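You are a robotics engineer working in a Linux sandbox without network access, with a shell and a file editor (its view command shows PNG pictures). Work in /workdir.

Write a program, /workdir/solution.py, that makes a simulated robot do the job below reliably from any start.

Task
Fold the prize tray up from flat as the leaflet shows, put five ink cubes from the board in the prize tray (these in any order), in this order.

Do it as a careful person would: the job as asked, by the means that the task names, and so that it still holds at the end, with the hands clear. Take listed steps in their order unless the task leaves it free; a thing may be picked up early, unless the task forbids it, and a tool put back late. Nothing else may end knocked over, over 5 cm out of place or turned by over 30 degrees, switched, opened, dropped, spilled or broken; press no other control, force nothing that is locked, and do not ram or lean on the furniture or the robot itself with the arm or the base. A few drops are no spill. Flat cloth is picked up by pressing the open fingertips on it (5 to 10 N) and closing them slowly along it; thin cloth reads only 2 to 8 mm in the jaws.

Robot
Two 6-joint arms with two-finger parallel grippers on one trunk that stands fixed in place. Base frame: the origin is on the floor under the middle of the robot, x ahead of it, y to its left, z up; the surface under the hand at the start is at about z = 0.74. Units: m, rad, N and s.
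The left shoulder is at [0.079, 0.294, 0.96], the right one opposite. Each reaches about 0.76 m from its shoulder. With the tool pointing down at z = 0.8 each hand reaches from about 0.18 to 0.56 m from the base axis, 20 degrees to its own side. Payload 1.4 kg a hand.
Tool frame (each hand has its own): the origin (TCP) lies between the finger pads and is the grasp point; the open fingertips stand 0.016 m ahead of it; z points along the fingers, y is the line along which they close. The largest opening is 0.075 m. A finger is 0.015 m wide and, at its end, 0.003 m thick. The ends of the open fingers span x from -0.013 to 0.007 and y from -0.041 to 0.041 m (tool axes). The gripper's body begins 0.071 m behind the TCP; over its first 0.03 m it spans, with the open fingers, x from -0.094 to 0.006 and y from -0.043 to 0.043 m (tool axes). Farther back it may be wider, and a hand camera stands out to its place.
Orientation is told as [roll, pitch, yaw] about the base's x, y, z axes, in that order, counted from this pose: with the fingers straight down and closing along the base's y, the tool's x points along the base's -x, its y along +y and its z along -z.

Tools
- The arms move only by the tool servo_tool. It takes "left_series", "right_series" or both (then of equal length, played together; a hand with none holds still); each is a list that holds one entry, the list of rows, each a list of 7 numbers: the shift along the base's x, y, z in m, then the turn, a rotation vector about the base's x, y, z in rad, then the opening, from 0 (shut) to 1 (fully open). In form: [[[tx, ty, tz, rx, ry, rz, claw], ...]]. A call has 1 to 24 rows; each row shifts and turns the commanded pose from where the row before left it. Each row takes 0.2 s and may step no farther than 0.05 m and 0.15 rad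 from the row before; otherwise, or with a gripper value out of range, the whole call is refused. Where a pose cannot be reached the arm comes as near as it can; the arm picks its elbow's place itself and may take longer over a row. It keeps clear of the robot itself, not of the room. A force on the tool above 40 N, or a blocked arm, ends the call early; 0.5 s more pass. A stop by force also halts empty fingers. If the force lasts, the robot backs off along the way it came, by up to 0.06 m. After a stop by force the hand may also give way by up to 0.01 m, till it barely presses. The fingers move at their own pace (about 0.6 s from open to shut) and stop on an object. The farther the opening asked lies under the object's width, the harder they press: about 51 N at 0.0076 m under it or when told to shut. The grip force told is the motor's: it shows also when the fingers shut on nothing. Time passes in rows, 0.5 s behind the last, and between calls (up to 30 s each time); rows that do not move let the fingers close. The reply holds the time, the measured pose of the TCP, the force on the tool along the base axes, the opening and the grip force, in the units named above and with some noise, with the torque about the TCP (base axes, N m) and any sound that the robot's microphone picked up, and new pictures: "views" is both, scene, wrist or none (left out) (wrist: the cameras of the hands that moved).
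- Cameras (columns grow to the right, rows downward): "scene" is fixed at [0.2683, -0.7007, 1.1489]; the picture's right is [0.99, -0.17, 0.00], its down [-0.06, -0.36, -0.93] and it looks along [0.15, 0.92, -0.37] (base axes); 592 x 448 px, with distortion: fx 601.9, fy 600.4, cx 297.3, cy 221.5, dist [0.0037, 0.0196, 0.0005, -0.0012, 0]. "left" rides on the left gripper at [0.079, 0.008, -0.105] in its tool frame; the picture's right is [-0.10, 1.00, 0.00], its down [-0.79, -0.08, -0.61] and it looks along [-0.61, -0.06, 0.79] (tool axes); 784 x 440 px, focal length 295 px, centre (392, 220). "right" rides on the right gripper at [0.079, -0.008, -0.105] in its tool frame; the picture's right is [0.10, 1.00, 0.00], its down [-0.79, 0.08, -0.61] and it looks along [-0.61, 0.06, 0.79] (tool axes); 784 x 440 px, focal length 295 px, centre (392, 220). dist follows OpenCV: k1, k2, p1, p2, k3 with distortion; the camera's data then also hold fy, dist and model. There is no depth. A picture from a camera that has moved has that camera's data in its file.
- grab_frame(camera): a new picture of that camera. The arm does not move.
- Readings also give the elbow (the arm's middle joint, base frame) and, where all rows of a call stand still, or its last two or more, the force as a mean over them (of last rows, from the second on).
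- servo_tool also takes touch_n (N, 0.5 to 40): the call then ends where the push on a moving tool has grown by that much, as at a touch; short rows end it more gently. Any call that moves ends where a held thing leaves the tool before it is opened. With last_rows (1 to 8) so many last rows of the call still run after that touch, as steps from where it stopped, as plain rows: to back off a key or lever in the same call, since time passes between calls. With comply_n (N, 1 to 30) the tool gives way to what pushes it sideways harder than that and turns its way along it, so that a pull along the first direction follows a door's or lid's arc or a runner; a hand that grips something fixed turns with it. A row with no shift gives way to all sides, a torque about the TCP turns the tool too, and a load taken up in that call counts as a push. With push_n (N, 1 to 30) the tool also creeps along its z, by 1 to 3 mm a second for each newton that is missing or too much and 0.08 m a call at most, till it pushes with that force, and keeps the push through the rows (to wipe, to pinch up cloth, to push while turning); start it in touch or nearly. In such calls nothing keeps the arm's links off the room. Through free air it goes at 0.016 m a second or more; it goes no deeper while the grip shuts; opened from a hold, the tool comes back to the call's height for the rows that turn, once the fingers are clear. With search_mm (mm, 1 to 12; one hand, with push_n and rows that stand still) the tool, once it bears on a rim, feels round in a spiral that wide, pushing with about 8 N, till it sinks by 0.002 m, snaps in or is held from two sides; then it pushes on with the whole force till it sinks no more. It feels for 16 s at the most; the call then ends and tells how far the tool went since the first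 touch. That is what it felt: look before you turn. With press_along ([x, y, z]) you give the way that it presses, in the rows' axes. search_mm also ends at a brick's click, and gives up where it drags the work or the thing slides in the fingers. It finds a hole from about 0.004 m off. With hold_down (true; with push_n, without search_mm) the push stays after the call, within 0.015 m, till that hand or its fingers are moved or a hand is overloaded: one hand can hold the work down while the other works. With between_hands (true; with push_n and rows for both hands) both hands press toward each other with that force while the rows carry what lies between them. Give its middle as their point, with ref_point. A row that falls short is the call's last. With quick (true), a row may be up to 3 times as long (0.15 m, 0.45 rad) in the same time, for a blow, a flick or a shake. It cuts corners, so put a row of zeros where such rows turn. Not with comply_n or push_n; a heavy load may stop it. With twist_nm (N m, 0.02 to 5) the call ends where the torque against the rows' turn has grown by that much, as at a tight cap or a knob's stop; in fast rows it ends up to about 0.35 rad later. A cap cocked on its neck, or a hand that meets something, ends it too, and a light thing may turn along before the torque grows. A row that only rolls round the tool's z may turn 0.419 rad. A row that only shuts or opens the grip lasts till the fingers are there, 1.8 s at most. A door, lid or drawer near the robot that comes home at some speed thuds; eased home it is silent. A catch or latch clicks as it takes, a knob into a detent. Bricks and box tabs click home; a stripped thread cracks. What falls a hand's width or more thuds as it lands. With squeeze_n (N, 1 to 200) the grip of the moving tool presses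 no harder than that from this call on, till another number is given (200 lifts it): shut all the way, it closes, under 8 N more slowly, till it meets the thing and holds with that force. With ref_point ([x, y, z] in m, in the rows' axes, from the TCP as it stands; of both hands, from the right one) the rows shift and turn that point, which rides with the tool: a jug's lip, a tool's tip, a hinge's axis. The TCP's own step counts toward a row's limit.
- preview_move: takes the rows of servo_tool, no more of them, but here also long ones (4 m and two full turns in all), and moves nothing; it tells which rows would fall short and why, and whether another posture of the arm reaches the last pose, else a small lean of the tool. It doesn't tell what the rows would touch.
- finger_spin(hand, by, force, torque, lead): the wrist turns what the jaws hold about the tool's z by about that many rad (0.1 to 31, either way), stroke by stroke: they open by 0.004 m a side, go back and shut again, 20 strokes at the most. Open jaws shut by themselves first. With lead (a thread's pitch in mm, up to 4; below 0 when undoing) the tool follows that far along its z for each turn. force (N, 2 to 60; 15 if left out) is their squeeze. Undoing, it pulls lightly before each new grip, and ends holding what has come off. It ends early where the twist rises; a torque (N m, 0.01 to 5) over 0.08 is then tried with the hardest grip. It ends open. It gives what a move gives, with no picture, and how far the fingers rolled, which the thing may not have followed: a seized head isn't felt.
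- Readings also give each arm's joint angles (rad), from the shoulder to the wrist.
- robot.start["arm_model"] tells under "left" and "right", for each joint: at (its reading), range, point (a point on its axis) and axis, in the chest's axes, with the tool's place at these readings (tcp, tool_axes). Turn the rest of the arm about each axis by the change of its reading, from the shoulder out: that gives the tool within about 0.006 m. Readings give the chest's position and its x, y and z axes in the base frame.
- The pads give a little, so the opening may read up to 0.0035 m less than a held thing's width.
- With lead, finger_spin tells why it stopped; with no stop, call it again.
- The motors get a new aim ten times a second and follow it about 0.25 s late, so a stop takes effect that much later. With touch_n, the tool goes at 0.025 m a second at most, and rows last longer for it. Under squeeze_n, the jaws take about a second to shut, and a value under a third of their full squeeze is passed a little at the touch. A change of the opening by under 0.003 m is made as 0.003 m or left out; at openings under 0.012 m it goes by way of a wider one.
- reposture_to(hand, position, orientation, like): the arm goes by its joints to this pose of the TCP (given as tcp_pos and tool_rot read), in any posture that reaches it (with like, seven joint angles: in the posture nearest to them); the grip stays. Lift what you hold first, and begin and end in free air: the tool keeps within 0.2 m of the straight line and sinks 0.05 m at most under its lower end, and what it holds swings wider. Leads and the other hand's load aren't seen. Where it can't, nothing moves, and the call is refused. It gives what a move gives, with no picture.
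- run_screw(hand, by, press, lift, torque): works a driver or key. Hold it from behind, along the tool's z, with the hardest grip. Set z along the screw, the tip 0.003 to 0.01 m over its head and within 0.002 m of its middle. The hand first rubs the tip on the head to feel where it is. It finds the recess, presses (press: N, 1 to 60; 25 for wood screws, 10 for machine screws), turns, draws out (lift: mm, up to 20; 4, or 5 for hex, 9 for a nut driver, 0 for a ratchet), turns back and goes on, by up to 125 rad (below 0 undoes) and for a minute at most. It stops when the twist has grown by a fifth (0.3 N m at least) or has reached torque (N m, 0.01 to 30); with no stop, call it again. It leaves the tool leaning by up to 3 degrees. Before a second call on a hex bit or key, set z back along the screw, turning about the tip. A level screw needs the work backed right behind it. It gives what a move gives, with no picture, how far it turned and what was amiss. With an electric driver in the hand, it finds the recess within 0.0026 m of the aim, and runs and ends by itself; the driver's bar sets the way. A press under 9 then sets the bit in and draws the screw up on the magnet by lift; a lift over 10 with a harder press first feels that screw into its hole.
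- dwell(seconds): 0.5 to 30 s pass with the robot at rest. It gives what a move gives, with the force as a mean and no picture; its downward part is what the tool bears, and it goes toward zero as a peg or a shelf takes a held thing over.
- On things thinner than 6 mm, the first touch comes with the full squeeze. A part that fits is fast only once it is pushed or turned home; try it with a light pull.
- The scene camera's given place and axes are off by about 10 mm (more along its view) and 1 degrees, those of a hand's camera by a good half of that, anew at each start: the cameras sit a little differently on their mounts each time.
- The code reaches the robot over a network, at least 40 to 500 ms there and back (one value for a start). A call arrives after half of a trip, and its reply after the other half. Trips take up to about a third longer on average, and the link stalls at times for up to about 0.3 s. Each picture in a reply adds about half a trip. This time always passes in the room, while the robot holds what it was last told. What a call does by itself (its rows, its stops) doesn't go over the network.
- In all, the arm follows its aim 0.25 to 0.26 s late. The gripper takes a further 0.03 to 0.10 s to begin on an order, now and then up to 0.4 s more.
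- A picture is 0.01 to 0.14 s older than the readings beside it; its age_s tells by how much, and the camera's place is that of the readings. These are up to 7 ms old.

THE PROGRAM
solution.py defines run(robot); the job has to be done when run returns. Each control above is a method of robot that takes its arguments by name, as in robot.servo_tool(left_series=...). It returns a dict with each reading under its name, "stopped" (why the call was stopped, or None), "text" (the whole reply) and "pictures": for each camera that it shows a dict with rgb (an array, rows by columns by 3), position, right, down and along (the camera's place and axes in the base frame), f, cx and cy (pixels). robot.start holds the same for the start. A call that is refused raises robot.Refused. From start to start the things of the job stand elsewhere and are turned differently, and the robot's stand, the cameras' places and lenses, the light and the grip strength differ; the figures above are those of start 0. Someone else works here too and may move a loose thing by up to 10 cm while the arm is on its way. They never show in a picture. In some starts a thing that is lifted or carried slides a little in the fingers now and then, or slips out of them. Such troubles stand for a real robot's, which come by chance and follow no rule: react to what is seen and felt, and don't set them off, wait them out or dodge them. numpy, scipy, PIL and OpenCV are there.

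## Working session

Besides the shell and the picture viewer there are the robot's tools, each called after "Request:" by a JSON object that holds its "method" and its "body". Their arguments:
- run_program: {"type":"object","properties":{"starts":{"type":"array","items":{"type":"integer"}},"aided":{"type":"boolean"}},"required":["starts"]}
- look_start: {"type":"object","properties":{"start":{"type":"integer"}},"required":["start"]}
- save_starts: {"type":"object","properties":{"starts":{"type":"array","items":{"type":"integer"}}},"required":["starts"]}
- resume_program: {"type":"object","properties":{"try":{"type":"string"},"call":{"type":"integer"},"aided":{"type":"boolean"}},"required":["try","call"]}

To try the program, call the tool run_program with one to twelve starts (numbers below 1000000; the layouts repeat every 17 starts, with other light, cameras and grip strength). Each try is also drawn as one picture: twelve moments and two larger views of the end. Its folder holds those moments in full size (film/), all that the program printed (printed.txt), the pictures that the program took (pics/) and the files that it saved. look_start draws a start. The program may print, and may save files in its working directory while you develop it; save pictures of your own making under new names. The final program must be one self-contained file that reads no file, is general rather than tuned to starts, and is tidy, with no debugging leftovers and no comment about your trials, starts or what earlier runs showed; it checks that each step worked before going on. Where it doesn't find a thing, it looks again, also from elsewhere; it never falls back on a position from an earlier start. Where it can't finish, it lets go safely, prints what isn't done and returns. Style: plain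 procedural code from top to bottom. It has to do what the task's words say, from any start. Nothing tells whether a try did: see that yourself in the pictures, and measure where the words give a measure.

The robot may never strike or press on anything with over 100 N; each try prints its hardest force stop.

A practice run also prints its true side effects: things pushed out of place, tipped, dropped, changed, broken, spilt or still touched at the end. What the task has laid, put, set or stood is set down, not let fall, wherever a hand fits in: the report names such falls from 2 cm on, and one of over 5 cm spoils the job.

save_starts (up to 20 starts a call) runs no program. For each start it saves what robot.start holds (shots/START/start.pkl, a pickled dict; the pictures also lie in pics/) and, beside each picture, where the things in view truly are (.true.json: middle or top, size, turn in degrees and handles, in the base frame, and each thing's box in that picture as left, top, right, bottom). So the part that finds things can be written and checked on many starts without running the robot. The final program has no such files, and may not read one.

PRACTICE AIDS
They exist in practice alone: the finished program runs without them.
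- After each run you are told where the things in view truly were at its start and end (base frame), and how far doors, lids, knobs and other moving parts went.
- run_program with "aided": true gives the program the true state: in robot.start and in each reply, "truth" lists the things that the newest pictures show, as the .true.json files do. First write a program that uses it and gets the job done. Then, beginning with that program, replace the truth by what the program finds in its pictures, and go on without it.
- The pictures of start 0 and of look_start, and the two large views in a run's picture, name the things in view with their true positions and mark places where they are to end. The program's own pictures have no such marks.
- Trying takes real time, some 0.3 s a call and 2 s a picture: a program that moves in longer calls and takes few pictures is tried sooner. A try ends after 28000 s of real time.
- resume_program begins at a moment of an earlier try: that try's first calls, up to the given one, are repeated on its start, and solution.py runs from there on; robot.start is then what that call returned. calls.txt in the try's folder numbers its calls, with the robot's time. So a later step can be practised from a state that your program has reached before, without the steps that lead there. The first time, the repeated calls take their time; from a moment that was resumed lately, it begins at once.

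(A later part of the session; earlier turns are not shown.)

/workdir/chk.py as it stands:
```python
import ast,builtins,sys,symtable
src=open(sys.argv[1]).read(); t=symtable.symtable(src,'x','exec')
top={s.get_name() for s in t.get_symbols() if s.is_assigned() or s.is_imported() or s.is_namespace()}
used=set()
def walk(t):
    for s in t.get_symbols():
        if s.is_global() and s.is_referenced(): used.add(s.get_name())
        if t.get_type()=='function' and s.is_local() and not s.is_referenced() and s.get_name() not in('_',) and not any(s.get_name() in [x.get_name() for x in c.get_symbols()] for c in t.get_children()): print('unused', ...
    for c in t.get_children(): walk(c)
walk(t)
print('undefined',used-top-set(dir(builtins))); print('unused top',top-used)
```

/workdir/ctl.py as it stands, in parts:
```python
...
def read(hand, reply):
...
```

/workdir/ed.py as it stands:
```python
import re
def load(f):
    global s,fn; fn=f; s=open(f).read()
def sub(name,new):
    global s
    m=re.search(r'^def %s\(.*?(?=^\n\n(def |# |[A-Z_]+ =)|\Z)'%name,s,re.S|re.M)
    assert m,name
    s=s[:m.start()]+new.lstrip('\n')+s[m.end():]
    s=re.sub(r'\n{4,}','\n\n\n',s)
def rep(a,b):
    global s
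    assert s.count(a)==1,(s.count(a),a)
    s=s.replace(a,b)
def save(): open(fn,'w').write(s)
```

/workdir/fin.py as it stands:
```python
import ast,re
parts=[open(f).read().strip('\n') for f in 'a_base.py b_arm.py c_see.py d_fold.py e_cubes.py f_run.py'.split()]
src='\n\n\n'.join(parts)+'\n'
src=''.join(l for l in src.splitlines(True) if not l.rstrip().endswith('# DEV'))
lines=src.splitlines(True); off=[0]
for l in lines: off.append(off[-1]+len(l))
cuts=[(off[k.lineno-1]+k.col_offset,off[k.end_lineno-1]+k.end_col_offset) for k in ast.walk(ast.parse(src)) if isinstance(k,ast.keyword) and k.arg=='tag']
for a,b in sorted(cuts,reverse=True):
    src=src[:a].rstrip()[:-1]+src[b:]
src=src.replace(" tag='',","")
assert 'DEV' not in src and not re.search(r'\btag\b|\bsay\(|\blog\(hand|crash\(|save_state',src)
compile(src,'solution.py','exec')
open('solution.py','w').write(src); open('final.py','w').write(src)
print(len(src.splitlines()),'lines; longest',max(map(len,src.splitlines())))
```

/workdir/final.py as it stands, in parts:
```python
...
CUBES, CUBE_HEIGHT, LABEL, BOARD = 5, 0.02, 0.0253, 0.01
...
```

```bash
cd /workdir && sed -n 785,830p final.py; sed -n 1285,1300p final.py; sed -n 1345,1595p final.py
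```

```text
    shift = tray['T'].T @ (goal - tray['c'])
    along = yawed(heading(shift)) @ X
    spot = 0.04 * along + CARD * UP
    R = leaning(tray['T'].T @ X, 12) @ tray['T'].T @ DOWN
    if travel(hand, spot + 0.06 * UP, R, 0.05, views='wrist') and still_there(hand, tray) and place(hand, spot + 0.006 * UP, R):
        way = [(spot,), (None, None, None, -5 * UP), (None, None, None, 3 * along - 5 * UP), (spot + shift + 0.012 * along,), ()]
        glide(hand, way, step=0.008)
        glide(hand, [(pose(hand)[0], None, None, 0 * UP), (pose(hand)[0] + 0.06 * UP,)])


def carry(hand, tray, goal, turn):
    """Take the tray by a long wall, slide it to a place and turn it there as far as the wrist allows."""
    shift = tray['T'].T @ (goal - tray['c'])
    stages = [(0 * X, 0), (shift / 2, 0), (shift, 0)] + [(shift, a) for a in np.linspace(0, turn, int(abs(turn) / 10) + 2)[1:]]
    ways = []
    for side, along, s in itertools.product([side for side in (-1, 1) if tray['wall'][side] > 60], (0, -0.05, 0.05), (1, -1)):
        wall = tray['wall'][side]
        R = leaning(side * X, 4 if along else wall - 90) @ facing(s * Y)
        way, worst = [], 0.3
        for offset, angle in stages:
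            stage = offset + yawed(angle) @ wall_point(side, wall, 0.02, along), yawed(angle) @ R
            spare = min(margin(hand, *stage), margin(hand, stage[0] + 0.055 * UP, stage[1]))
            if spare < 0.08:
                break
            way, worst = way + [stage], min(worst, spare)
        if len(way) > 1:
            ways.append(((len(way) + worst - 5 * abs(along)) * 0.7 ** tray['setbacks'][side, along, s], (side, along, s), way))
    if not ways:
        raise ValueError('no long wall of the tray is within reach')
    _, grip, way = max(ways, key=lambda option: option[0])
    p, R = way[0]
    tray['setbacks'][grip] += 1  # until it has worked
    if not (travel(hand, p - 0.055 * R[:, 2], R, 0.03, views='wrist', squeeze_n=200) and still_there(hand, tray)
            and place(hand, p, R)):
        return
    if (glide(hand, [(None, None, 0.0), (), ()], squeeze_n=30) and hand['width'] < 0.006
            and glide(hand, [(point + 0.004 * UP, axes) for point, axes in way] + [way[-1], ()], step=0.015)):
        tray['setbacks'][grip] = 0
    p, R = pose(hand)
    glide(hand, [(None, None, 0.03), (), (), (p - 0.05 * R[:, 2],)], mode='free', squeeze_n=200)
    if len(way) > 2:
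        expect_move(tray, way[0], (p, R))


def expect_move(tray, before, after):
    """Take the tray to have gone along with the hand, until the next look."""
    pixels = project(view, grid)
    rgb = sample(view['rgb'], pixels) + 10
    red, green, blue = np.moveaxis(rgb, 2, 0)
    colour = (1 - rgb.min(2) / rgb.max(2)) * (sample(view['clear'], pixels) > 0.99)
    teal = (red < 0.75 * green) & (np.abs(blue - green) < 0.25 * green)
    offsets = plane(np.arange(-23, 24) * cell, np.arange(-23, 24) * cell, 0.0)
    yaws, scores = np.arange(-45, 45, 7.5), []
    for yaw in yaws:
        sides = []
        for k in range(4):
            out, along = np.moveaxis((offsets @ yawed(yaw + 90 * k))[..., :2], 2, 0)
            inner, rim = (np.maximum(0, 1 - np.abs(out - LABEL / 2 - at) / 0.0013) * (np.abs(along) < 0.011) for at in (-0.002, 0.0017))
            sides.append(cv2.filter2D(colour * ~teal, -1, inner / inner.sum()) - cv2.filter2D(colour, -1, rim / rim.sum()))
        scores.append(np.min(sides, 0))
    score, cubes = np.max(scores, 0), []
    for i, j in np.argwhere((score > 0.07) & (score == cv2.dilate(score, np.ones((31, 31), np.uint8)))):
            break
    return cubes


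def find_cubes(hands, tray, wanted):
    """Look the table over, stand by stand, until the wanted number of cubes outside the tray is known."""
    cubes = []
    stands = ((0.4, 0.14, 0), (0.5, 0.2, 12), (0.49, 0.04, 12), (0.31, 0.18, -15), (0.33, 0.03, -15), (0.42, 0.3, 0), (0.54, 0.12, 25))
    for hand, (x, y, pitch) in itertools.product(hands[::-1], stands):
        take_turn(hands, hand)
        hand['frame'] = TABLE
        go_near(hand, np.array([x, y * hand['sign'], 0.14]), leaning(X, pitch) @ DOWN, OPEN, height=0.12, squeeze_n=200)
        seen = search_cubes(take_view(hand), np.r_[pose(hand)[0][:2] + [0.02, 0], BOARD + CUBE_HEIGHT], 0.18)
        add_new(cubes, [cube for cube in seen if depth_in(to_tray(tray, cube['c'])) < 0])
        if len(cubes) >= wanted:
            break
    return cubes


def ease(hand, frame, top, direction, lean):
    """How well a hand reaches a cube whose top is at a place, looking and leaning in a direction; below zero if not at all."""
    hand['frame'], R = frame, leaning(direction, lean) @ facing(direction)
    spare = margin(hand, top - GRIP_DEPTH * UP, R)
    if spare > 0:
        spare = min(spare, margin(hand, np.r_[top[:2], CARRY_HEIGHT], R))
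    nearest = min((frame['c'] + frame['T'] @ (top + R @ point))[0] for point in (hand['mount']['eye'], [-0.094, 0, -0.1]))
    return min(spare - 0.06, 0.35) - 4 * max(0, 0.2 - nearest) - 2 * np.clip(0.23 - nearest, 0, 0.03)


def hindrance(tray, cube, others, direction, lean):
    """How much the tray's walls and other cubes are in the way of the open fingers at a cube."""
    R = leaning(direction, lean) @ facing(direction)
    finger = points_along(FINGER, 0.004)[0] + GRIP_OPENING / 2 * Y - TIP
    points = cube['c'] - GRIP_DEPTH * UP + np.vstack([finger, finger * [1, -1, 1]]) @ R.T
    depths = depth_in(to_tray(tray, points[points[:, 2] < WALL + 0.003]))
    at_wall = depths.min(initial=1) < 0.004 and depths.max(initial=-1) > -0.002
    tips = [cube['c'] + s * 0.028 * R[:, 1] for s in (-1, 1)]
    return at_wall + 0.2 * any(np.linalg.norm(other['c'] - tip) < 0.028 for other in others if other is not cube for tip in tips)


def manner(step, hand, direction):
    return step, hand['name'], round(heading(direction) / 45) % 8


def plan_transfer(hands, tray, cubes, others, slot):
    """The easiest way to bring one of the cubes to a slot, or None. What has gone amiss before counts for less."""
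    plans = []
    for hand, lean in itertools.product(hands, (0, 12, 22, 30)):
        picks, puts = [], []
        for cube, k in itertools.product(cubes, range(4)):
            direction = yawed(90 * k) @ cube['T'][:, 0]
            score = ease(hand, TABLE, cube['c'], direction, lean) - hindrance(tray, cube, cubes + others, direction, lean)
            picks.append((score * 0.5 ** tray['setbacks'][manner('pick', hand, direction)], direction, cube))
        pick = max(picks, key=lambda option: option[0], default=(-1,))
        if pick[0] > 0:
            for yaw, skew in itertools.product(range(0, 360, 90), (0, -18, 18)):
                direction = yawed(yaw + skew) @ X
                score = ease(hand, tray, slot, direction, lean) - 0.002 * abs(skew)
                puts.append((score * 0.5 ** tray['setbacks'][manner('put', hand, direction)], direction))
            put = max(puts, key=lambda option: option[0])
            plans.append(dict(ease=min(pick[0], put[0]) * (1 - lean / 60), hand=hand, lean=lean, cube=pick[2], to_pick=pick[1],
                              slot=slot, to_put=put[1]))
    return max((plan for plan in plans if plan['ease'] > 0), key=lambda plan: plan['ease'], default=None)


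def plan_transfers(hands, tray, loose, inside):
    """Share the loose cubes out among the free slots, from the left, as far as the hands reach."""
    plans = []
    for slot in sorted(SLOTS, key=lambda slot: (tray['setbacks'][tuple(slot)] // 2, -slot @ tray['T'][1])):
        if len(inside) + len(plans) < CUBES and all(np.abs(slot - cube['c'])[:2].max() > 0.038 for cube in inside):
            left_over = [cube for cube in loose if all(cube is not plan['cube'] for plan in plans)]
            plan = plan_transfer(hands, tray, left_over, [to_table(tray, cube) for cube in inside], slot)
            plans += [plan] if plan else []
    return plans


def holds_cube(hand):
    return 'taken from' in hand and 0.026 < hand['width'] < 0.038 and hand['grip'] > 8


def look_closely(hand, top, R):
    """Bring the open hand above a cube. Gives the cubes seen there; as a label may glare, from the sides too if need be."""
    travel(hand, top + 0.045 * UP, R, GRIP_OPENING, views='wrist', squeeze_n=200)
    seen = search_cubes(take_view(hand), top, 0.045)
    for aside in (0.06, -0.06):
        if not seen and go_near(hand, top + 0.06 * UP + aside * R[:, 1], R):
            seen = search_cubes(take_view(hand), top, 0.045)
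            travel(hand, top + 0.045 * UP, R)
    return seen


def pick_up(hand, cube, direction, lean):
    """Look at a cube from close by, grip it and lift it. False if it isn't there or isn't held."""
    hand['frame'] = TABLE
    for _ in range(3):
        R = leaning(direction, lean) @ facing(direction)
        seen = look_closely(hand, cube['c'], R)
        if not seen:
            return False
        before = cube['c']
        cube.update(min(seen, key=lambda other: np.linalg.norm(other['c'] - before)))
        direction = max((yawed(90 * k) @ cube['T'][:, 0] for k in range(4)), key=lambda axis: axis @ direction)
        if np.linalg.norm((cube['c'] - before)[:2]) < 0.015:
            break
    R, grip = leaning(direction, lean) @ facing(direction), cube['c'] - GRIP_DEPTH * UP
    hand['taken from'] = cube['c'], R
    if place(hand, cube['c'] + 0.012 * UP, R) and place(hand, grip, R, step=0.012) and pose(hand)[0][2] < grip[2] + 0.005:
        glide(hand, [(None, None, 0.0), (), ()], squeeze_n=35)
    if not holds_cube(hand):
        glide(hand, [(None, None, GRIP_OPENING), (), ()], squeeze_n=200)
    return glide(hand, [(np.r_[pose(hand)[0][:2], CARRY_HEIGHT], R)], mode='free', step=0.02) and holds_cube(hand)


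def set_down(hand, top, R):
    """Lower the held cube until it stands with its top at a place, and let it go. False if it meets something on the way."""
    grip = top - GRIP_DEPTH * UP
    if not (place(hand, grip + 0.045 * UP, R) and place(hand, grip + 0.006 * UP, R, step=0.012)):
        return False
    stands = holds_cube(hand) and pose(hand)[0][2] < grip[2] + 0.014
    if stands:
        glide(hand, [(grip, None, None, -4 * UP), ()], step=0.005)
        glide(hand, [(*pose(hand), None, -1 * UP), ()])
        glide(hand, [(None, None, 0.042), (), ()])
    glide(hand, [(np.r_[pose(hand)[0][:2], CARRY_HEIGHT], R, None, 0 * UP)], step=0.015)
    return stands


def put_in(hand, tray, slot, direction, lean):
    """Carry the held cube over a slot, make sure of the tray's place and set the cube down there."""
    hand['frame'], R = tray, leaning(direction, lean) @ facing(direction)
    for _ in range(4):
        if ease(hand, tray, slot, direction, lean) < -0.04:
            break
        travel(hand, np.r_[slot[:2], CARRY_HEIGHT], R, height=CARRY_HEIGHT, views='wrist')
        if not holds_cube(hand):
            break
        view = track(hand, tray)
        if not view:
            find_again(hand, tray)
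        elif view['moved'] < 0.012 and set_down(hand, slot, R):
            tray['filled'].append(slot)
            return True
    return False


def bring_nearer(hands, tray):
    """Slide the tray toward where both hands reach into it, as far as the table is free."""
    way = np.linspace(tray['c'], [0.37, 0.1, TABLE['c'][2]], 9)
    clear = room_at(tray, way[:, None] + np.c_[BOX, np.zeros(4)] @ tray['T'].T).min(1) > 0.005
    take_turn(hands, hands[0])
    hands[0]['frame'] = tray
    carry(hands[0], tray, way[np.flatnonzero(np.r_[True, clear[1:]])[-1]], 0)


def put_back(hand):
    """Return a cube that is still held to where it was taken from."""
    hand['frame'] = TABLE
    for _ in range(3):
        if holds_cube(hand):
            top, R = hand['taken from']
            travel(hand, np.r_[top[:2], CARRY_HEIGHT], R, height=CARRY_HEIGHT)
            set_down(hand, top, R)


def move_cube(hands, tray, plan):
    """Bring a cube to its slot. False if that went amiss."""
    hand, cube, lean = plan['hand'], plan['cube'], plan['lean']
    take_turn(hands, hand)
    if not pick_up(hand, cube, plan['to_pick'], lean):
        setbacks = [manner('pick', hand, plan['to_pick'])]
    elif not put_in(hand, tray, plan['slot'], plan['to_put'], lean):
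        setbacks = [manner('put', hand, plan['to_put']), tuple(plan['slot'])]
    else:
        return True
    tray['setbacks'].update(setbacks)
    put_back(hand)
    return False


def reseat(hands, tray, inside):
    """If more cubes lie in the tray than were set down there, one has fallen in: take it up and set it down. True if so."""
    filled = tray['filled']
    if len(inside) <= len(filled):
        return False
    *others, fallen = sorted(inside, key=lambda cube: min((np.linalg.norm(cube['c'] - slot) for slot in filled), default=0))
    if not any(move_cube(hands, tray, plan) for plan in plan_transfers(hands, tray, [to_table(tray, fallen)], others)):
        filled.append(fallen['c'])
    return True


def fill_tray(hands, tray):
    tray['filling'] = True
    for attempt in range(7):
        inside = cubes_in_tray(hands, tray)
        if reseat(hands, tray, inside):
            continue
        if len(inside) >= CUBES:
            return
        loose = find_cubes(hands, tray, CUBES - len(inside))
        if not loose:
            break
        plans = plan_transfers(hands, tray, loose, inside)
        if len(plans) < min(len(loose), CUBES - len(inside)) and attempt % 2 == 0:
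            bring_nearer(hands, tray)
            continue
        for plan in plans:
            if not move_cube(hands, tray, plan):
                break
    raise ValueError('only %d ink cubes are seen in the tray' % len(inside))


# ---------------------------------------------------------------- the job

def clear_hands(hands):
    """Set a held cube down, let go of everything else and move both hands out of the way."""
    for hand, release in zip(hands, (withdraw, release_floor)):
        for step in (put_back, release, park):
            try:
                if not hand['parked']:
                    step(hand)
            except (ValueError, hand['robot'].Refused) as trouble:
                print('The %s hand has trouble getting clear: %s.' % (hand['name'], trouble))


def persist(hands, step, *arguments):
    """Try a step several times, with the hands taken away in between; each step goes on from what it then sees."""
    for tries_left in range(7, -1, -1):
        try:
            return step(*arguments)
        except (ValueError, hands[0]['robot'].Refused) as trouble:
            if not tries_left:
                raise
            print('Trying again, as %s.' % trouble)
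            clear_hands(hands)


def run(robot):
    hands = left, right = make_hand(robot, 'left'), make_hand(robot, 'right')
    undone = 'The tray is not folded and the ink cubes are not in it'
    try:
        tray = persist(hands, survey, left, right)
        persist(hands, raise_long_walls, left, tray)
        first = left_end(tray)
        for end in (first, -first):
            persist(hands, fold_end, left, right, tray, end)
        undone = 'The tray is folded, but not all of the ink cubes are in it'
        persist(hands, fill_tray, hands, tray)
        print('The tray is folded and latched, and the five ink cubes are in it.')
    except (ValueError, TimeoutError, robot.Refused) as trouble:
        print('%s: %s.' % (undone, trouble))
    clear_hands(hands)
```

```bash
cd /workdir && python3 - <<'EOF'
exec(open('ed.py').read())
load('e_cubes.py')
rep("""            inner, rim = (np.maximum(0, 1 - np.abs(out - LABEL / 2 - at) / 0.0013) * (np.abs(along) < 0.011) for at in (-0.002, 0.0017))
""","""            inner, rim = (np.maximum(0, 1 - np.abs(out - LABEL / 2 - at) / 0.0013) * (np.abs(along) < 0.011)
                          for at in (-0.002, 0.0017))
""")
save()
EOF
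python3 fin.py && python3 chk.py final.py | grep -v genexpr | grep -v ^unused; cmp final.py solution.py; cp final.py final_081.py; sed -n 1,140p final.py
```

```text
1596 lines; longest 135
undefined set()
"""Fold the prize tray up from its flat blank, then put the five ink cubes from the board into it.

Lengths are in metres and angles in degrees, joint angles and rotation vectors in radians. Each hand is
commanded in a frame that lies on the table (origin 'c', axes 'T'). The tray is such a frame: x runs
across it, y along it; 'side' (-1, 1) picks a long wall and 'end' (-1, 1) an end wall.
"""
import collections
import itertools

import cv2
import numpy as np
from scipy.spatial.transform import Rotation

X, Y, UP = np.eye(3)
TABLE = dict(c=np.array([0.0, 0.0, 0.74]), T=np.eye(3))
PATIENCE = 4000  # seconds, after which the folding is given up

# The blank.
CARD = 0.0018
WALL_HINGE, WALL = 0.0633, 0.044
EAR_HINGE = 0.0934
END_HINGE, OUTER, TOP, INNER = 0.0958, 0.0441, 0.0048, 0.0428
QUARTER = np.array([[58, 187.5], [61, 140], [64.5, 140], [65.3, 149], [69, 153.3], [90, 153.3], [103.3, 128],
                    [105.7, 94.5], [107.2, 94.5]]) / 1000
OUTLINE = np.vstack([QUARTER, QUARTER[::-1] * [1, -1], QUARTER * [-1, -1], QUARTER[::-1] * [-1, 1]])
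BOX = np.array([[1, 1], [1, -1], [-1, -1], [-1, 1]]) * [0.0655, 0.097]

# The ink cubes.
CUBES, CUBE_HEIGHT, LABEL, BOARD = 5, 0.02, 0.0253, 0.01

# The hands, in their tool frames.
TCP, TIP = np.zeros(3), np.array([0.0, 0.0, 0.016])
OPEN = 0.074
DOWN = np.diag([-1.0, 1.0, -1.0])
FINGER = np.array([[-45, 0, -39.5], [-7.35, 0, 16], [6, 0, 16], [6, 2.5, 16], [6, 7.07, -10.6], [8.7, 18.3, -45]]) / 1000


# ---------------------------------------------------------------- geometry

def sin(angle):
    return np.sin(np.radians(angle))


def cos(angle):
    return np.cos(np.radians(angle))


def rotation(vector):
    return Rotation.from_rotvec(vector).as_matrix()


def rotation_vector(R):
    return Rotation.from_matrix(R).as_rotvec()


def about(axis, radians):
    K = np.array([[0, -axis[2], axis[1]], [axis[2], 0, -axis[0]], [-axis[1], axis[0], 0]])
    return np.eye(3) + np.sin(radians) * K + (1 - np.cos(radians)) * K @ K


def yawed(angle):
    return about(UP, np.radians(angle))


def heading(direction):
    return np.degrees(np.arctan2(direction[1], direction[0]))


def leaning(direction, angle):
    """The turn that swings an upright tool's fingertips toward a level direction."""
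    return about(np.cross(direction, UP), np.radians(angle))


def facing(direction):
    """Axes of an upright tool whose camera looks toward a level direction."""
    return yawed(heading(direction)) @ DOWN


def nearest_rotation(M):
    U, _, V = np.linalg.svd(M)
    return U @ V


def points_along(corners, step, trim=0.0):
    """Evenly spread points on a chain of lines, and the direction of the line at each."""
    points, directions = [], []
    for a, b in zip(corners[:-1], corners[1:]):
        length = np.linalg.norm(b - a)
        n = max(1, int((length - 2 * trim) / step))
        for i in range(n):
            points.append(a + (b - a) / length * (trim + (i + 0.5) / n * (length - 2 * trim)))
            directions.append((b - a) / length)
    return np.array(points), np.array(directions)


def solve(misfit, x, mean, spread, scale):
    """Robust least squares with a Gaussian prior. Gives the fit, its misfits and its covariance."""
    for _ in range(3):
        r = misfit(x)
        J = np.stack([(misfit(x + step) - r) / 1e-3 for step in np.diag(spread) * 1e-3], 1)
        w = 1 / (1 + (r / scale) ** 2)
        H = J.T @ (J * w[:, None]) + np.eye(len(x))
        x = x - spread * np.linalg.solve(H, J.T @ (w * r) + (x - mean) / spread)
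    return x, misfit(x), np.linalg.inv(H) * np.outer(spread, spread)


# ---------------------------------------------------------------- the arms

JOINTS = [0, 1, 3, 4, 5, 6]
STIFFNESS = np.array([80.0, 80.0, 80.0, 25.0, 10.0, 10.0])
STICTION = np.radians([0.25, 0.65, 0.45, 0.28, 0.42, 0.38])
# What the readings miss: joint offsets, shift and tilt of the arm's foot, shift of the tool, sag under gravity.
ERROR_MEAN = np.radians(np.r_[np.zeros(10), -1.2, np.zeros(3), 0.05, 0.12, 0.6, 0.8])
ERROR_SPREAD = np.r_[np.radians([3, 1.5, 1.5, 4, 3, 5]), 0.01, 0.01, 0.02, np.radians([0.7, 0.7]), [0.001] * 3,
                     np.radians([0.05, 0.08, 0.2, 0.3])]


def make_hand(robot, name):
    model = robot.start['arm_model'][name]
    axes = np.array(model['axis'])[JOINTS]
    chest = np.array(robot.start['chest position'])
    hand = dict(robot=robot, name=name, sign=1 if name == 'left' else -1, frame=TABLE,
                q0=np.array(model['at'])[JOINTS], limits=np.array(model['range'])[JOINTS],
                points=np.array(model['point'])[JOINTS] + chest, axes=axes / np.linalg.norm(axes, axis=1)[:, None],
                tcp=np.array(model['tcp']) + chest, tool=nearest_rotation(np.array(model['tool_axes']).T),
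                errors=ERROR_MEAN.copy(), clicks=0, parked=False)
    hand['limits'][2, 0] = 0.4  # keep the elbow bent
    take_readings(hand, robot.start)
    forget_command(hand)
    hand['mount'] = find_mount(hand, robot.start['pictures'][name])
    return hand


def chain(hand, q):
    """Place and axes of the tool as the robot reads them, with a point on each joint's axis and that axis."""
    R, shift = np.eye(3), np.zeros(3)
    points, axes = np.zeros((6, 3)), np.zeros((6, 3))
    for i in range(6):
        points[i], axes[i] = R @ hand['points'][i] + shift, R @ hand['axes'][i]
        R = R @ about(hand['axes'][i], q[i] - hand['q0'][i])
```

Request:
{"method": "run_program", "body": {"starts": [112,113,114,115,116,117,118,122,123,125,126,128]}}

```text
start 112: the program ran to its end; ended at 2114 s after 975 calls; force stops 4, the hardest at 40 N; side effects: none; picture: runs/082_start112/film.png
truly, at the start (base frame, m): prize tray middle [0.492, 0.27, 0.741], turned -63.0 degrees; ink cube middle [0.444, -0.101, 0.76], turned -95.0 degrees; prize tray inside top [0.496, 0.272, 0.742], turned -63.0 degrees; ink cube middle [0.523, -0.023, 0.76], turned -94.0 degrees; ink cube middle [0.524, -0.101, 0.76], turned -88.0 degrees; ink cube middle [0.604, -0.061, 0.76], turned -86.0 degrees; ink cube middle [0.443, -0.023, 0.76], turned -87.0 degrees; prize tray front wall middle [0.416, 0.231, 0.741], turned to 0.0 degrees (shut 90.0, open 0.0); prize tray right front ear middle [0.474, 0.124, 0.741], turned to 0.0 degrees (shut 90.0, open 0.0); prize tray left front ear middle [0.362, 0.339, 0.741], turned to 0.0 degrees (shut 90.0, open 0.0); prize tray right outer wall middle [0.547, 0.166, 0.741], turned to 0.0 degrees (shut 90.0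, open 0.0); prize tray left outer wall middle [0.438, 0.375, 0.741], turned to 0.0 degrees (shut 90.0, open 0.0); folded yellow t-shirt middle [0.5, -0.615, 0.771], turned -89.0 degrees; prize tray right wall top middle [0.558, 0.144, 0.741], turned to 0.0 degrees (shut 90.0, open 0.0); prize tray left wall top middle [0.427, 0.397, 0.741], turned to 0.0 degrees (shut 90.0, open 0.0); leaf-stamped t-shirt middle [0.548, -0.306, 0.77], its own corners (two of the hem, then the upper outer ends) [[0.567, -0.258, 0.742], [0.562, -0.323, 0.741], [0.565, -0.39, 0.741], [0.509, -0.244, 0.741]], the middle of its top edge [0.537, -0.359, 0.767], 21% lying open
truly, at the end (base frame, m): prize tray middle [0.399, 0.176, 0.741], turned 89.0 degrees; ink cube middle [0.422, 0.225, 0.752], turned 180.0 degrees; prize tray inside top [0.395, 0.176, 0.742], turned 89.0 degrees; ink cube middle [0.377, 0.222, 0.752], turned 179.0 degrees; ink cube middle [0.423, 0.173, 0.752], turned 178.0 degrees; ink cube middle [0.374, 0.18, 0.752], turned -1.0 degrees; ink cube middle [0.421, 0.131, 0.752], turned 1.0 degrees; prize tray right wall top middle [0.4, 0.27, 0.785], turned to 88.6 degrees (shut 90.0, open 0.0); prize tray right outer wall middle [0.4, 0.272, 0.763], turned to 89.4 degrees (shut 90.0, open 0.0); prize tray right inner wall middle [0.4, 0.267, 0.764], turned to 90.4 degrees (shut 90.0, open 0.0); prize tray back wall middle [0.336, 0.177, 0.763], turned to 90.6 degrees (shut 90.0, open 0.0); leaf-stamped t-shirt middle [0.548, -0.306, 0.769], its own corners (two of the hem, then the upper outer ends) [[0.567, -0.258, 0.742], [0.562, -0.323, 0.741], [0.565, -0.39, 0.741], [0.509, -0.244, 0.741]], the middle of its top edge [0.536, -0.358, 0.766], 21% lying open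; prize tray front wall middle [0.462, 0.175, 0.763], turned to 90.6 degrees (shut 90.0, open 0.0); folded yellow t-shirt middle [0.5, -0.615, 0.771], turned -89.0 degrees; folded yellow t-shirt middle [0.51, -0.611, 0.75], turned -91.0 degrees; prize tray left wall top middle [0.398, 0.082, 0.785], turned to 86.9 degrees (shut 90.0, open 0.0)
truly, parts that move: prize tray front wall turns from 90 (shut) to 0 (open) degrees: 0 at the start, 0 to 139.3 on the way, 90.6 at the end; prize tray right front ear turns from 90 (shut) to 0 (open) degrees: 0 at the start, -4.6 to 147.6 on the way, 89.6 at the end; prize tray left front ear turns from 90 (shut) to 0 (open) degrees: 0 at the start, -4.6 to 148.7 on the way, 89.6 at the end; prize tray right outer wall turns from 90 (shut) to 0 (open) degrees: 0 at the start, -0.3 to 90.6 on the way, 89.4 at the end; prize tray left outer wall turns from 90 (shut) to 0 (open) degrees: 0 at the start, -0.2 to 90.6 on the way, 89.4 at the end; prize tray right wall top turns from 90 (shut) to 0 (open) degrees: 0 at the start, -0.4 to 91 on the way, 88.6 at the end; prize tray left wall top turns from 90 (shut) to 0 (open) degrees: 0 at the start, -0.3 to 102.2 on the way, 86.9 at the end; prize tray back wall turns from 90 (shut) to 0 (open) degrees: 0 at the start, 0 to 147.2 on the way, 90.6 at the end
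The tray is folded and latched, and the five ink cubes are in it.

start 113: the program ran to its end; ended at 2240 s after 1067 calls; force stops 7, the hardest at 40 N; side effects: none; picture: runs/082_start113/film.png
truly, at the start (base frame, m): prize tray middle [0.392, 0.31, 0.741], turned 60.0 degrees; ink cube middle [0.38, 0.046, 0.76], turned -103.0 degrees; prize tray inside top [0.389, 0.312, 0.742], turned 60.0 degrees; ink cube middle [0.368, -0.031, 0.76], turned -97.0 degrees; ink cube middle [0.289, -0.018, 0.76], turned -104.0 degrees; ink cube middle [0.453, -0.005, 0.76], turned -95.0 degrees; ink cube middle [0.301, 0.059, 0.76], turned -96.0 degrees; prize tray back wall middle [0.319, 0.353, 0.741], turned to 0.0 degrees (shut 90.0, open 0.0); prize tray left back ear middle [0.259, 0.248, 0.741], turned to 0.0 degrees (shut 90.0, open 0.0); prize tray left outer wall middle [0.333, 0.208, 0.741], turned to 0.0 degrees (shut 90.0, open 0.0); prize tray left wall top middle [0.32, 0.187, 0.741], turned to 0.0 degrees (shut 90.0, open 0.0); prize tray front wall middle [0.466, 0.266, 0.741], turned to 0.0 degrees (shut 90.0, open 0.0); prize tray right back ear middle [0.381, 0.457, 0.741], turned to 0.0 degrees (shut 90.0, open 0.0); prize tray left inner wall middle [0.308, 0.166, 0.741], turned to 0.0 degrees (shut 90.0, open 0.0); prize tray right outer wall middle [0.452, 0.412, 0.741], turned to 0.0 degrees (shut 90.0, open 0.0); board middle [0.374, 0.007, 0.745], turned -99.0 degrees
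truly, at the end (base frame, m): prize tray middle [0.364, 0.302, 0.741], turned -90.0 degrees; ink cube middle [0.386, 0.346, 0.752], turned -179.0 degrees; prize tray inside top [0.368, 0.302, 0.742], turned -90.0 degrees; ink cube middle [0.339, 0.347, 0.752], turned 180.0 degrees; ink cube middle [0.384, 0.3, 0.752], turned -180.0 degrees; ink cube middle [0.337, 0.299, 0.752], turned -180.0 degrees; ink cube middle [0.379, 0.251, 0.752], turned 180.0 degrees; prize tray left wall top middle [0.364, 0.396, 0.785], turned to 87.1 degrees (shut 90.0, open 0.0); prize tray left front ear middle [0.328, 0.396, 0.762], turned to 89.5 degrees (shut 90.0, open 0.0); prize tray left inner wall middle [0.364, 0.393, 0.764], turned to 91.9 degrees (shut 90.0, open 0.0); prize tray left outer wall middle [0.364, 0.398, 0.763], turned to 89.4 degrees (shut 90.0, open 0.0); prize tray front wall middle [0.3, 0.302, 0.763], turned to 89.4 degrees (shut 90.0, open 0.0); prize tray left back ear middle [0.4, 0.396, 0.761], turned to 89.6 degrees (shut 90.0, open 0.0); prize tray back wall middle [0.427, 0.302, 0.763], turned to 90.6 degrees (shut 90.0, open 0.0); prize tray right wall top middle [0.364, 0.208, 0.785], turned to 96.8 degrees (shut 90.0, open 0.0); folded yellow t-shirt middle [0.4, -0.565, 0.771], turned -89.0 degrees
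truly, parts that move: prize tray back wall turns from 90 (shut) to 0 (open) degrees: 0 at the start, 0 to 139.5 on the way, 90.6 at the end; prize tray left back ear turns from 90 (shut) to 0 (open) degrees: 0 at the start, -4.4 to 146.8 on the way, 89.6 at the end; prize tray left outer wall turns from 90 (shut) to 0 (open) degrees: 0 at the start, -0.2 to 90.1 on the way, 89.4 at the end; prize tray left wall top turns from 90 (shut) to 0 (open) degrees: 0 at the start, -0.2 to 113.2 on the way, 87.1 at the end; prize tray front wall turns from 90 (shut) to 0 (open) degrees: 0 at the start, 0 to 146.6 on the way, 89.4 at the end; prize tray right back ear turns from 90 (shut) to 0 (open) degrees: 0 at the start, -4.4 to 150.4 on the way, 89.6 at the end; prize tray left inner wall turns from 90 (shut) to 0 (open) degrees: 0 at the start, -0.9 to 121.3 on the way, 91.9 at the end; prize tray right outer wall turns from 90 (shut) to 0 (open) degrees: 0 at the start, -0.4 to 92.2 on the way, 89.4 at the end
Trying again, as an end wall has not latched.
Trying again, as an end wall has not latched.
The tray is folded and latched, and the five ink cubes are in it.

start 114: the program ran to its end; ended at 1328 s after 614 calls; force stops 4, the hardest at 40 N; side effects: none; picture: runs/082_start114/film.png
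truly, at the start (base frame, m): prize tray middle [0.402, 0.265, 0.741], turned -87.0 degrees; ink cube middle [0.511, -0.068, 0.76], turned -93.0 degrees; prize tray inside top [0.406, 0.265, 0.742], turned -87.0 degrees; ink cube middle [0.436, -0.02, 0.76], turned -101.0 degrees; ink cube middle [0.347, -0.089, 0.76], turned -102.0 degrees; ink cube middle [0.427, -0.098, 0.76], turned -95.0 degrees; ink cube middle [0.356, -0.011, 0.76], turned -94.0 degrees; prize tray front wall middle [0.317, 0.26, 0.741], turned to 0.0 degrees (shut 90.0, open 0.0); prize tray right front ear middle [0.325, 0.139, 0.741], turned to 0.0 degrees (shut 90.0, open 0.0); prize tray right outer wall middle [0.409, 0.147, 0.741], turned to 0.0 degrees (shut 90.0, open 0.0); prize tray right wall top middle [0.41, 0.123, 0.741], turned to 0.0 degrees (shut 90.0, open 0.0); prize tray right inner wall middle [0.411, 0.099, 0.741], turned to 0.0 degrees (shut 90.0, open 0.0); prize tray back wall middle [0.487, 0.27, 0.741], turned to 0.0 degrees (shut 90.0, open 0.0); prize tray left front ear middle [0.311, 0.381, 0.741], turned to 0.0 degrees (shut 90.0, open 0.0); prize tray right back ear middle [0.493, 0.149, 0.741], turned to 0.0 degrees (shut 90.0, open 0.0); prize tray left outer wall middle [0.395, 0.383, 0.741], turned to 0.0 degrees (shut 90.0, open 0.0)
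truly, at the end (base frame, m): prize tray middle [0.41, 0.236, 0.741], turned 90.0 degrees; ink cube middle [0.43, 0.283, 0.752], turned 180.0 degrees; prize tray inside top [0.406, 0.236, 0.742], turned 90.0 degrees; ink cube middle [0.382, 0.283, 0.752], turned -89.0 degrees; ink cube middle [0.43, 0.232, 0.752], turned -89.0 degrees; ink cube middle [0.384, 0.235, 0.752], turned 179.0 degrees; ink cube middle [0.432, 0.186, 0.752], turned 179.0 degrees; prize tray right wall top middle [0.41, 0.329, 0.785], turned to 88.1 degrees (shut 90.0, open 0.0); prize tray right back ear middle [0.374, 0.329, 0.762], turned to 89.6 degrees (shut 90.0, open 0.0); prize tray right outer wall middle [0.41, 0.332, 0.763], turned to 89.4 degrees (shut 90.0, open 0.0); prize tray right inner wall middle [0.41, 0.327, 0.764], turned to 92.2 degrees (shut 90.0, open 0.0); prize tray back wall middle [0.347, 0.235, 0.763], turned to 89.3 degrees (shut 90.0, open 0.0); leaf-stamped t-shirt middle [0.498, -0.306, 0.77], its own corners (two of the hem, then the upper outer ends) [[0.517, -0.258, 0.742], [0.512, -0.323, 0.741], [0.515, -0.39, 0.741], [0.459, -0.244, 0.741]], the middle of its top edge [0.487, -0.359, 0.767], 21% lying open; prize tray front wall middle [0.474, 0.236, 0.763], turned to 89.4 degrees (shut 90.0, open 0.0); folded yellow t-shirt middle [0.45, -0.615, 0.771], turned -89.0 degrees; prize tray left wall top middle [0.411, 0.142, 0.785], turned to 88.3 degrees (shut 90.0, open 0.0)
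truly, parts that move: prize tray front wall turns from 90 (shut) to 0 (open) degrees: 0 at the start, 0 to 139.2 on the way, 89.4 at the end; prize tray right front ear turns from 90 (shut) to 0 (open) degrees: 0 at the start, -4 to 147.2 on the way, 89.6 at the end; prize tray right outer wall turns from 90 (shut) to 0 (open) degrees: 0 at the start, -0.2 to 90.5 on the way, 89.4 at the end; prize tray right wall top turns from 90 (shut) to 0 (open) degrees: 0 at the start, -0.6 to 116 on the way, 88.1 at the end; prize tray right inner wall turns from 90 (shut) to 0 (open) degrees: 0 at the start, -0.3 to 107.7 on the way, 92.2 at the end; prize tray back wall turns from 90 (shut) to 0 (open) degrees: 0 at the start, 0 to 144.3 on the way, 89.3 at the end; prize tray left front ear turns from 90 (shut) to 0 (open) degrees: 0 at the start, -4 to 156.7 on the way, 89.5 at the end; prize tray right back ear turns from 90 (shut) to 0 (open) degrees: 0 at the start, -14.4 to 157 on the way, 89.6 at the end
The tray is folded and latched, and the five ink cubes are in it.

start 115: the program ran to its end; ended at 1676 s after 648 calls; force stops 4, the hardest at 40 N; side effects: none; picture: runs/082_start115/film.png
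truly, at the start (base frame, m): prize tray middle [0.433, 0.167, 0.741], turned -86.0 degrees; ink cube middle [0.501, -0.124, 0.76], turned -100.0 degrees; prize tray inside top [0.437, 0.167, 0.742], turned -86.0 degrees; ink cube middle [0.576, -0.171, 0.76], turned -92.0 degrees; ink cube middle [0.421, -0.116, 0.76], turned -93.0 degrees; ink cube middle [0.413, -0.194, 0.76], turned -101.0 degrees; ink cube middle [0.492, -0.202, 0.76], turned -94.0 degrees; prize tray right front ear middle [0.357, 0.04, 0.741], turned to 0.0 degrees (shut 90.0, open 0.0); prize tray front wall middle [0.348, 0.161, 0.741], turned to 0.0 degrees (shut 90.0, open 0.0); prize tray right outer wall middle [0.441, 0.049, 0.741], turned to 0.0 degrees (shut 90.0, open 0.0); prize tray right wall top middle [0.442, 0.025, 0.741], turned to 0.0 degrees (shut 90.0, open 0.0); prize tray right inner wall middle [0.444, 0.001, 0.741], turned to 0.0 degrees (shut 90.0, open 0.0); prize tray left front ear middle [0.341, 0.282, 0.741], turned to 0.0 degrees (shut 90.0, open 0.0); prize tray right back ear middle [0.525, 0.051, 0.741], turned to 0.0 degrees (shut 90.0, open 0.0); prize tray back wall middle [0.519, 0.172, 0.741], turned to 0.0 degrees (shut 90.0, open 0.0); prize tray left outer wall middle [0.426, 0.284, 0.741], turned to 0.0 degrees (shut 90.0, open 0.0)
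truly, at the end (base frame, m): prize tray middle [0.384, 0.159, 0.741], turned 92.0 degrees; ink cube middle [0.407, 0.206, 0.752], turned -178.0 degrees; prize tray inside top [0.38, 0.159, 0.742], turned 92.0 degrees; ink cube middle [0.362, 0.212, 0.752], turned -17.0 degrees; ink cube middle [0.411, 0.162, 0.752], turned -70.0 degrees; ink cube middle [0.358, 0.164, 0.752], turned 3.0 degrees; ink cube middle [0.407, 0.116, 0.752], turned 3.0 degrees; prize tray right wall top middle [0.382, 0.253, 0.785], turned to 89.6 degrees (shut 90.0, open 0.0); prize tray right back ear middle [0.346, 0.252, 0.762], turned to 89.6 degrees (shut 90.0, open 0.0); prize tray right outer wall middle [0.382, 0.255, 0.763], turned to 89.4 degrees (shut 90.0, open 0.0); prize tray right inner wall middle [0.382, 0.251, 0.763], turned to 90.6 degrees (shut 90.0, open 0.0); prize tray back wall middle [0.321, 0.158, 0.763], turned to 89.4 degrees (shut 90.0, open 0.0); leaf-stamped t-shirt middle [0.548, -0.406, 0.77], its own corners (two of the hem, then the upper outer ends) [[0.567, -0.358, 0.742], [0.562, -0.423, 0.741], [0.565, -0.49, 0.741], [0.509, -0.344, 0.741]], the middle of its top edge [0.537, -0.459, 0.767], 21% lying open; prize tray front wall middle [0.448, 0.161, 0.763], turned to 90.6 degrees (shut 90.0, open 0.0); board middle [0.497, -0.163, 0.745], turned -96.0 degrees; prize tray left wall top middle [0.387, 0.066, 0.785], turned to 88.6 degrees (shut 90.0, open 0.0)
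truly, parts that move: prize tray right front ear turns from 90 (shut) to 0 (open) degrees: 0 at the start, -3.3 to 146.6 on the way, 89.6 at the end; prize tray front wall turns from 90 (shut) to 0 (open) degrees: 0 at the start, 0 to 138.9 on the way, 90.6 at the end; prize tray right outer wall turns from 90 (shut) to 0 (open) degrees: 0 at the start, -0.2 to 90.5 on the way, 89.4 at the end; prize tray right wall top turns from 90 (shut) to 0 (open) degrees: 0 at the start, -0.1 to 118.1 on the way, 89.6 at the end; prize tray right inner wall turns from 90 (shut) to 0 (open) degrees: 0 at the start, -0.5 to 107.9 on the way, 90.6 at the end; prize tray left front ear turns from 90 (shut) to 0 (open) degrees: 0 at the start, -3.3 to 148.9 on the way, 89.6 at the end; prize tray right back ear turns from 90 (shut) to 0 (open) degrees: 0 at the start, -18.2 to 153.8 on the way, 89.6 at the end; prize tray back wall turns from 90 (shut) to 0 (open) degrees: 0 at the start, 0 to 145.6 on the way, 89.4 at the end
The tray is folded and latched, and the five ink cubes are in it.

start 116: the program ran to its end; ended at 1230 s after 601 calls; force stops 2, the hardest at 40 N; side effects: none; picture: runs/082_start116/film.png
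truly, at the start (base frame, m): prize tray middle [0.51, 0.075, 0.741], turned -82.0 degrees; ink cube middle [0.506, -0.315, 0.76], turned 86.0 degrees; prize tray inside top [0.513, 0.075, 0.742], turned -82.0 degrees; ink cube middle [0.586, -0.315, 0.76], turned 93.0 degrees; ink cube middle [0.506, -0.237, 0.76], turned 92.0 degrees; ink cube middle [0.586, -0.237, 0.76], turned 85.0 degrees; ink cube middle [0.426, -0.276, 0.76], turned 94.0 degrees; prize tray front wall middle [0.425, 0.063, 0.741], turned to 0.0 degrees (shut 90.0, open 0.0); prize tray left front ear middle [0.409, 0.183, 0.741], turned to 0.0 degrees (shut 90.0, open 0.0); prize tray right front ear middle [0.443, -0.057, 0.741], turned to 0.0 degrees (shut 90.0, open 0.0); prize tray left outer wall middle [0.493, 0.192, 0.741], turned to 0.0 degrees (shut 90.0, open 0.0); prize tray left wall top middle [0.49, 0.216, 0.741], turned to 0.0 degrees (shut 90.0, open 0.0); prize tray right outer wall middle [0.526, -0.042, 0.741], turned to 0.0 degrees (shut 90.0, open 0.0); prize tray left inner wall middle [0.487, 0.239, 0.741], turned to 0.0 degrees (shut 90.0, open 0.0); prize tray right wall top middle [0.529, -0.066, 0.741], turned to 0.0 degrees (shut 90.0, open 0.0); prize tray right inner wall middle [0.533, -0.09, 0.741], turned to 0.0 degrees (shut 90.0, open 0.0)
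truly, at the end (base frame, m): prize tray middle [0.394, 0.098, 0.741], turned 91.0 degrees; ink cube middle [0.416, 0.147, 0.752], turned -179.0 degrees; prize tray inside top [0.39, 0.098, 0.742], turned 91.0 degrees; ink cube middle [0.366, 0.145, 0.752], turned -178.0 degrees; ink cube middle [0.417, 0.098, 0.752], turned 91.0 degrees; ink cube middle [0.37, 0.09, 0.752], turned 92.0 degrees; ink cube middle [0.421, 0.049, 0.752], turned 91.0 degrees; prize tray right wall top middle [0.392, 0.192, 0.785], turned to 88.8 degrees (shut 90.0, open 0.0); prize tray right back ear middle [0.356, 0.191, 0.762], turned to 89.5 degrees (shut 90.0, open 0.0); prize tray right outer wall middle [0.392, 0.194, 0.763], turned to 89.4 degrees (shut 90.0, open 0.0); prize tray right inner wall middle [0.392, 0.189, 0.764], turned to 90.2 degrees (shut 90.0, open 0.0); leaf-stamped t-shirt middle [0.548, -0.456, 0.77], its own corners (two of the hem, then the upper outer ends) [[0.567, -0.408, 0.742], [0.562, -0.473, 0.741], [0.565, -0.54, 0.741], [0.509, -0.394, 0.741]], the middle of its top edge [0.537, -0.509, 0.766], 21% lying open; board middle [0.506, -0.276, 0.745], turned 90.0 degrees; prize tray back wall middle [0.331, 0.096, 0.763], turned to 89.4 degrees (shut 90.0, open 0.0); prize tray front wall middle [0.458, 0.099, 0.763], turned to 90.6 degrees (shut 90.0, open 0.0); prize tray left wall top middle [0.397, 0.004, 0.785], turned to 87.3 degrees (shut 90.0, open 0.0)
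truly, parts that move: prize tray front wall turns from 90 (shut) to 0 (open) degrees: 0 at the start, 0 to 141.3 on the way, 90.6 at the end; prize tray left front ear turns from 90 (shut) to 0 (open) degrees: 0 at the start, -8.2 to 151.2 on the way, 89.6 at the end; prize tray right front ear turns from 90 (shut) to 0 (open) degrees: 0 at the start, -8.2 to 148.1 on the way, 89.6 at the end; prize tray left outer wall turns from 90 (shut) to 0 (open) degrees: 0 at the start, -0.3 to 90.1 on the way, 89.4 at the end; prize tray left wall top turns from 90 (shut) to 0 (open) degrees: 0 at the start, -0.4 to 88 on the way, 87.3 at the end; prize tray right outer wall turns from 90 (shut) to 0 (open) degrees: 0 at the start, -0.3 to 90.4 on the way, 89.4 at the end; prize tray left inner wall turns from 90 (shut) to 0 (open) degrees: 0 at the start, -0.3 to 108.3 on the way, 91.8 at the end; prize tray right wall top turns from 90 (shut) to 0 (open) degrees: 0 at the start, -1.4 to 90.6 on the way, 88.8 at the end
The tray is folded and latched, and the five ink cubes are in it.

start 117: the program ran to its end; ended at 1435 s after 670 calls; force stops 4, the hardest at 40 N; side effects: none; picture: runs/082_start117/film.png
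truly, at the start (base frame, m): prize tray middle [0.394, 0.043, 0.741], turned -112.0 degrees; ink cube middle [0.418, -0.206, 0.76], turned 106.0 degrees; prize tray inside top [0.398, 0.042, 0.742], turned -112.0 degrees; ink cube middle [0.35, -0.263, 0.76], turned 108.0 degrees; ink cube middle [0.495, -0.186, 0.76], turned 99.0 degrees; ink cube middle [0.515, -0.261, 0.76], turned 107.0 degrees; ink cube middle [0.437, -0.281, 0.76], turned 100.0 degrees; prize tray right front ear middle [0.271, -0.037, 0.741], turned to 0.0 degrees (shut 90.0, open 0.0); prize tray front wall middle [0.315, 0.076, 0.741], turned to 0.0 degrees (shut 90.0, open 0.0); prize tray right outer wall middle [0.35, -0.066, 0.741], turned to 0.0 degrees (shut 90.0, open 0.0); prize tray right wall top middle [0.341, -0.088, 0.741], turned to 0.0 degrees (shut 90.0, open 0.0); prize tray right inner wall middle [0.332, -0.111, 0.741], turned to 0.0 degrees (shut 90.0, open 0.0); prize tray left front ear middle [0.362, 0.187, 0.741], turned to 0.0 degrees (shut 90.0, open 0.0); prize tray right back ear middle [0.427, -0.101, 0.741], turned to 0.0 degrees (shut 90.0, open 0.0); prize tray back wall middle [0.474, 0.011, 0.741], turned to 0.0 degrees (shut 90.0, open 0.0); prize tray left outer wall middle [0.439, 0.153, 0.741], turned to 0.0 degrees (shut 90.0, open 0.0)
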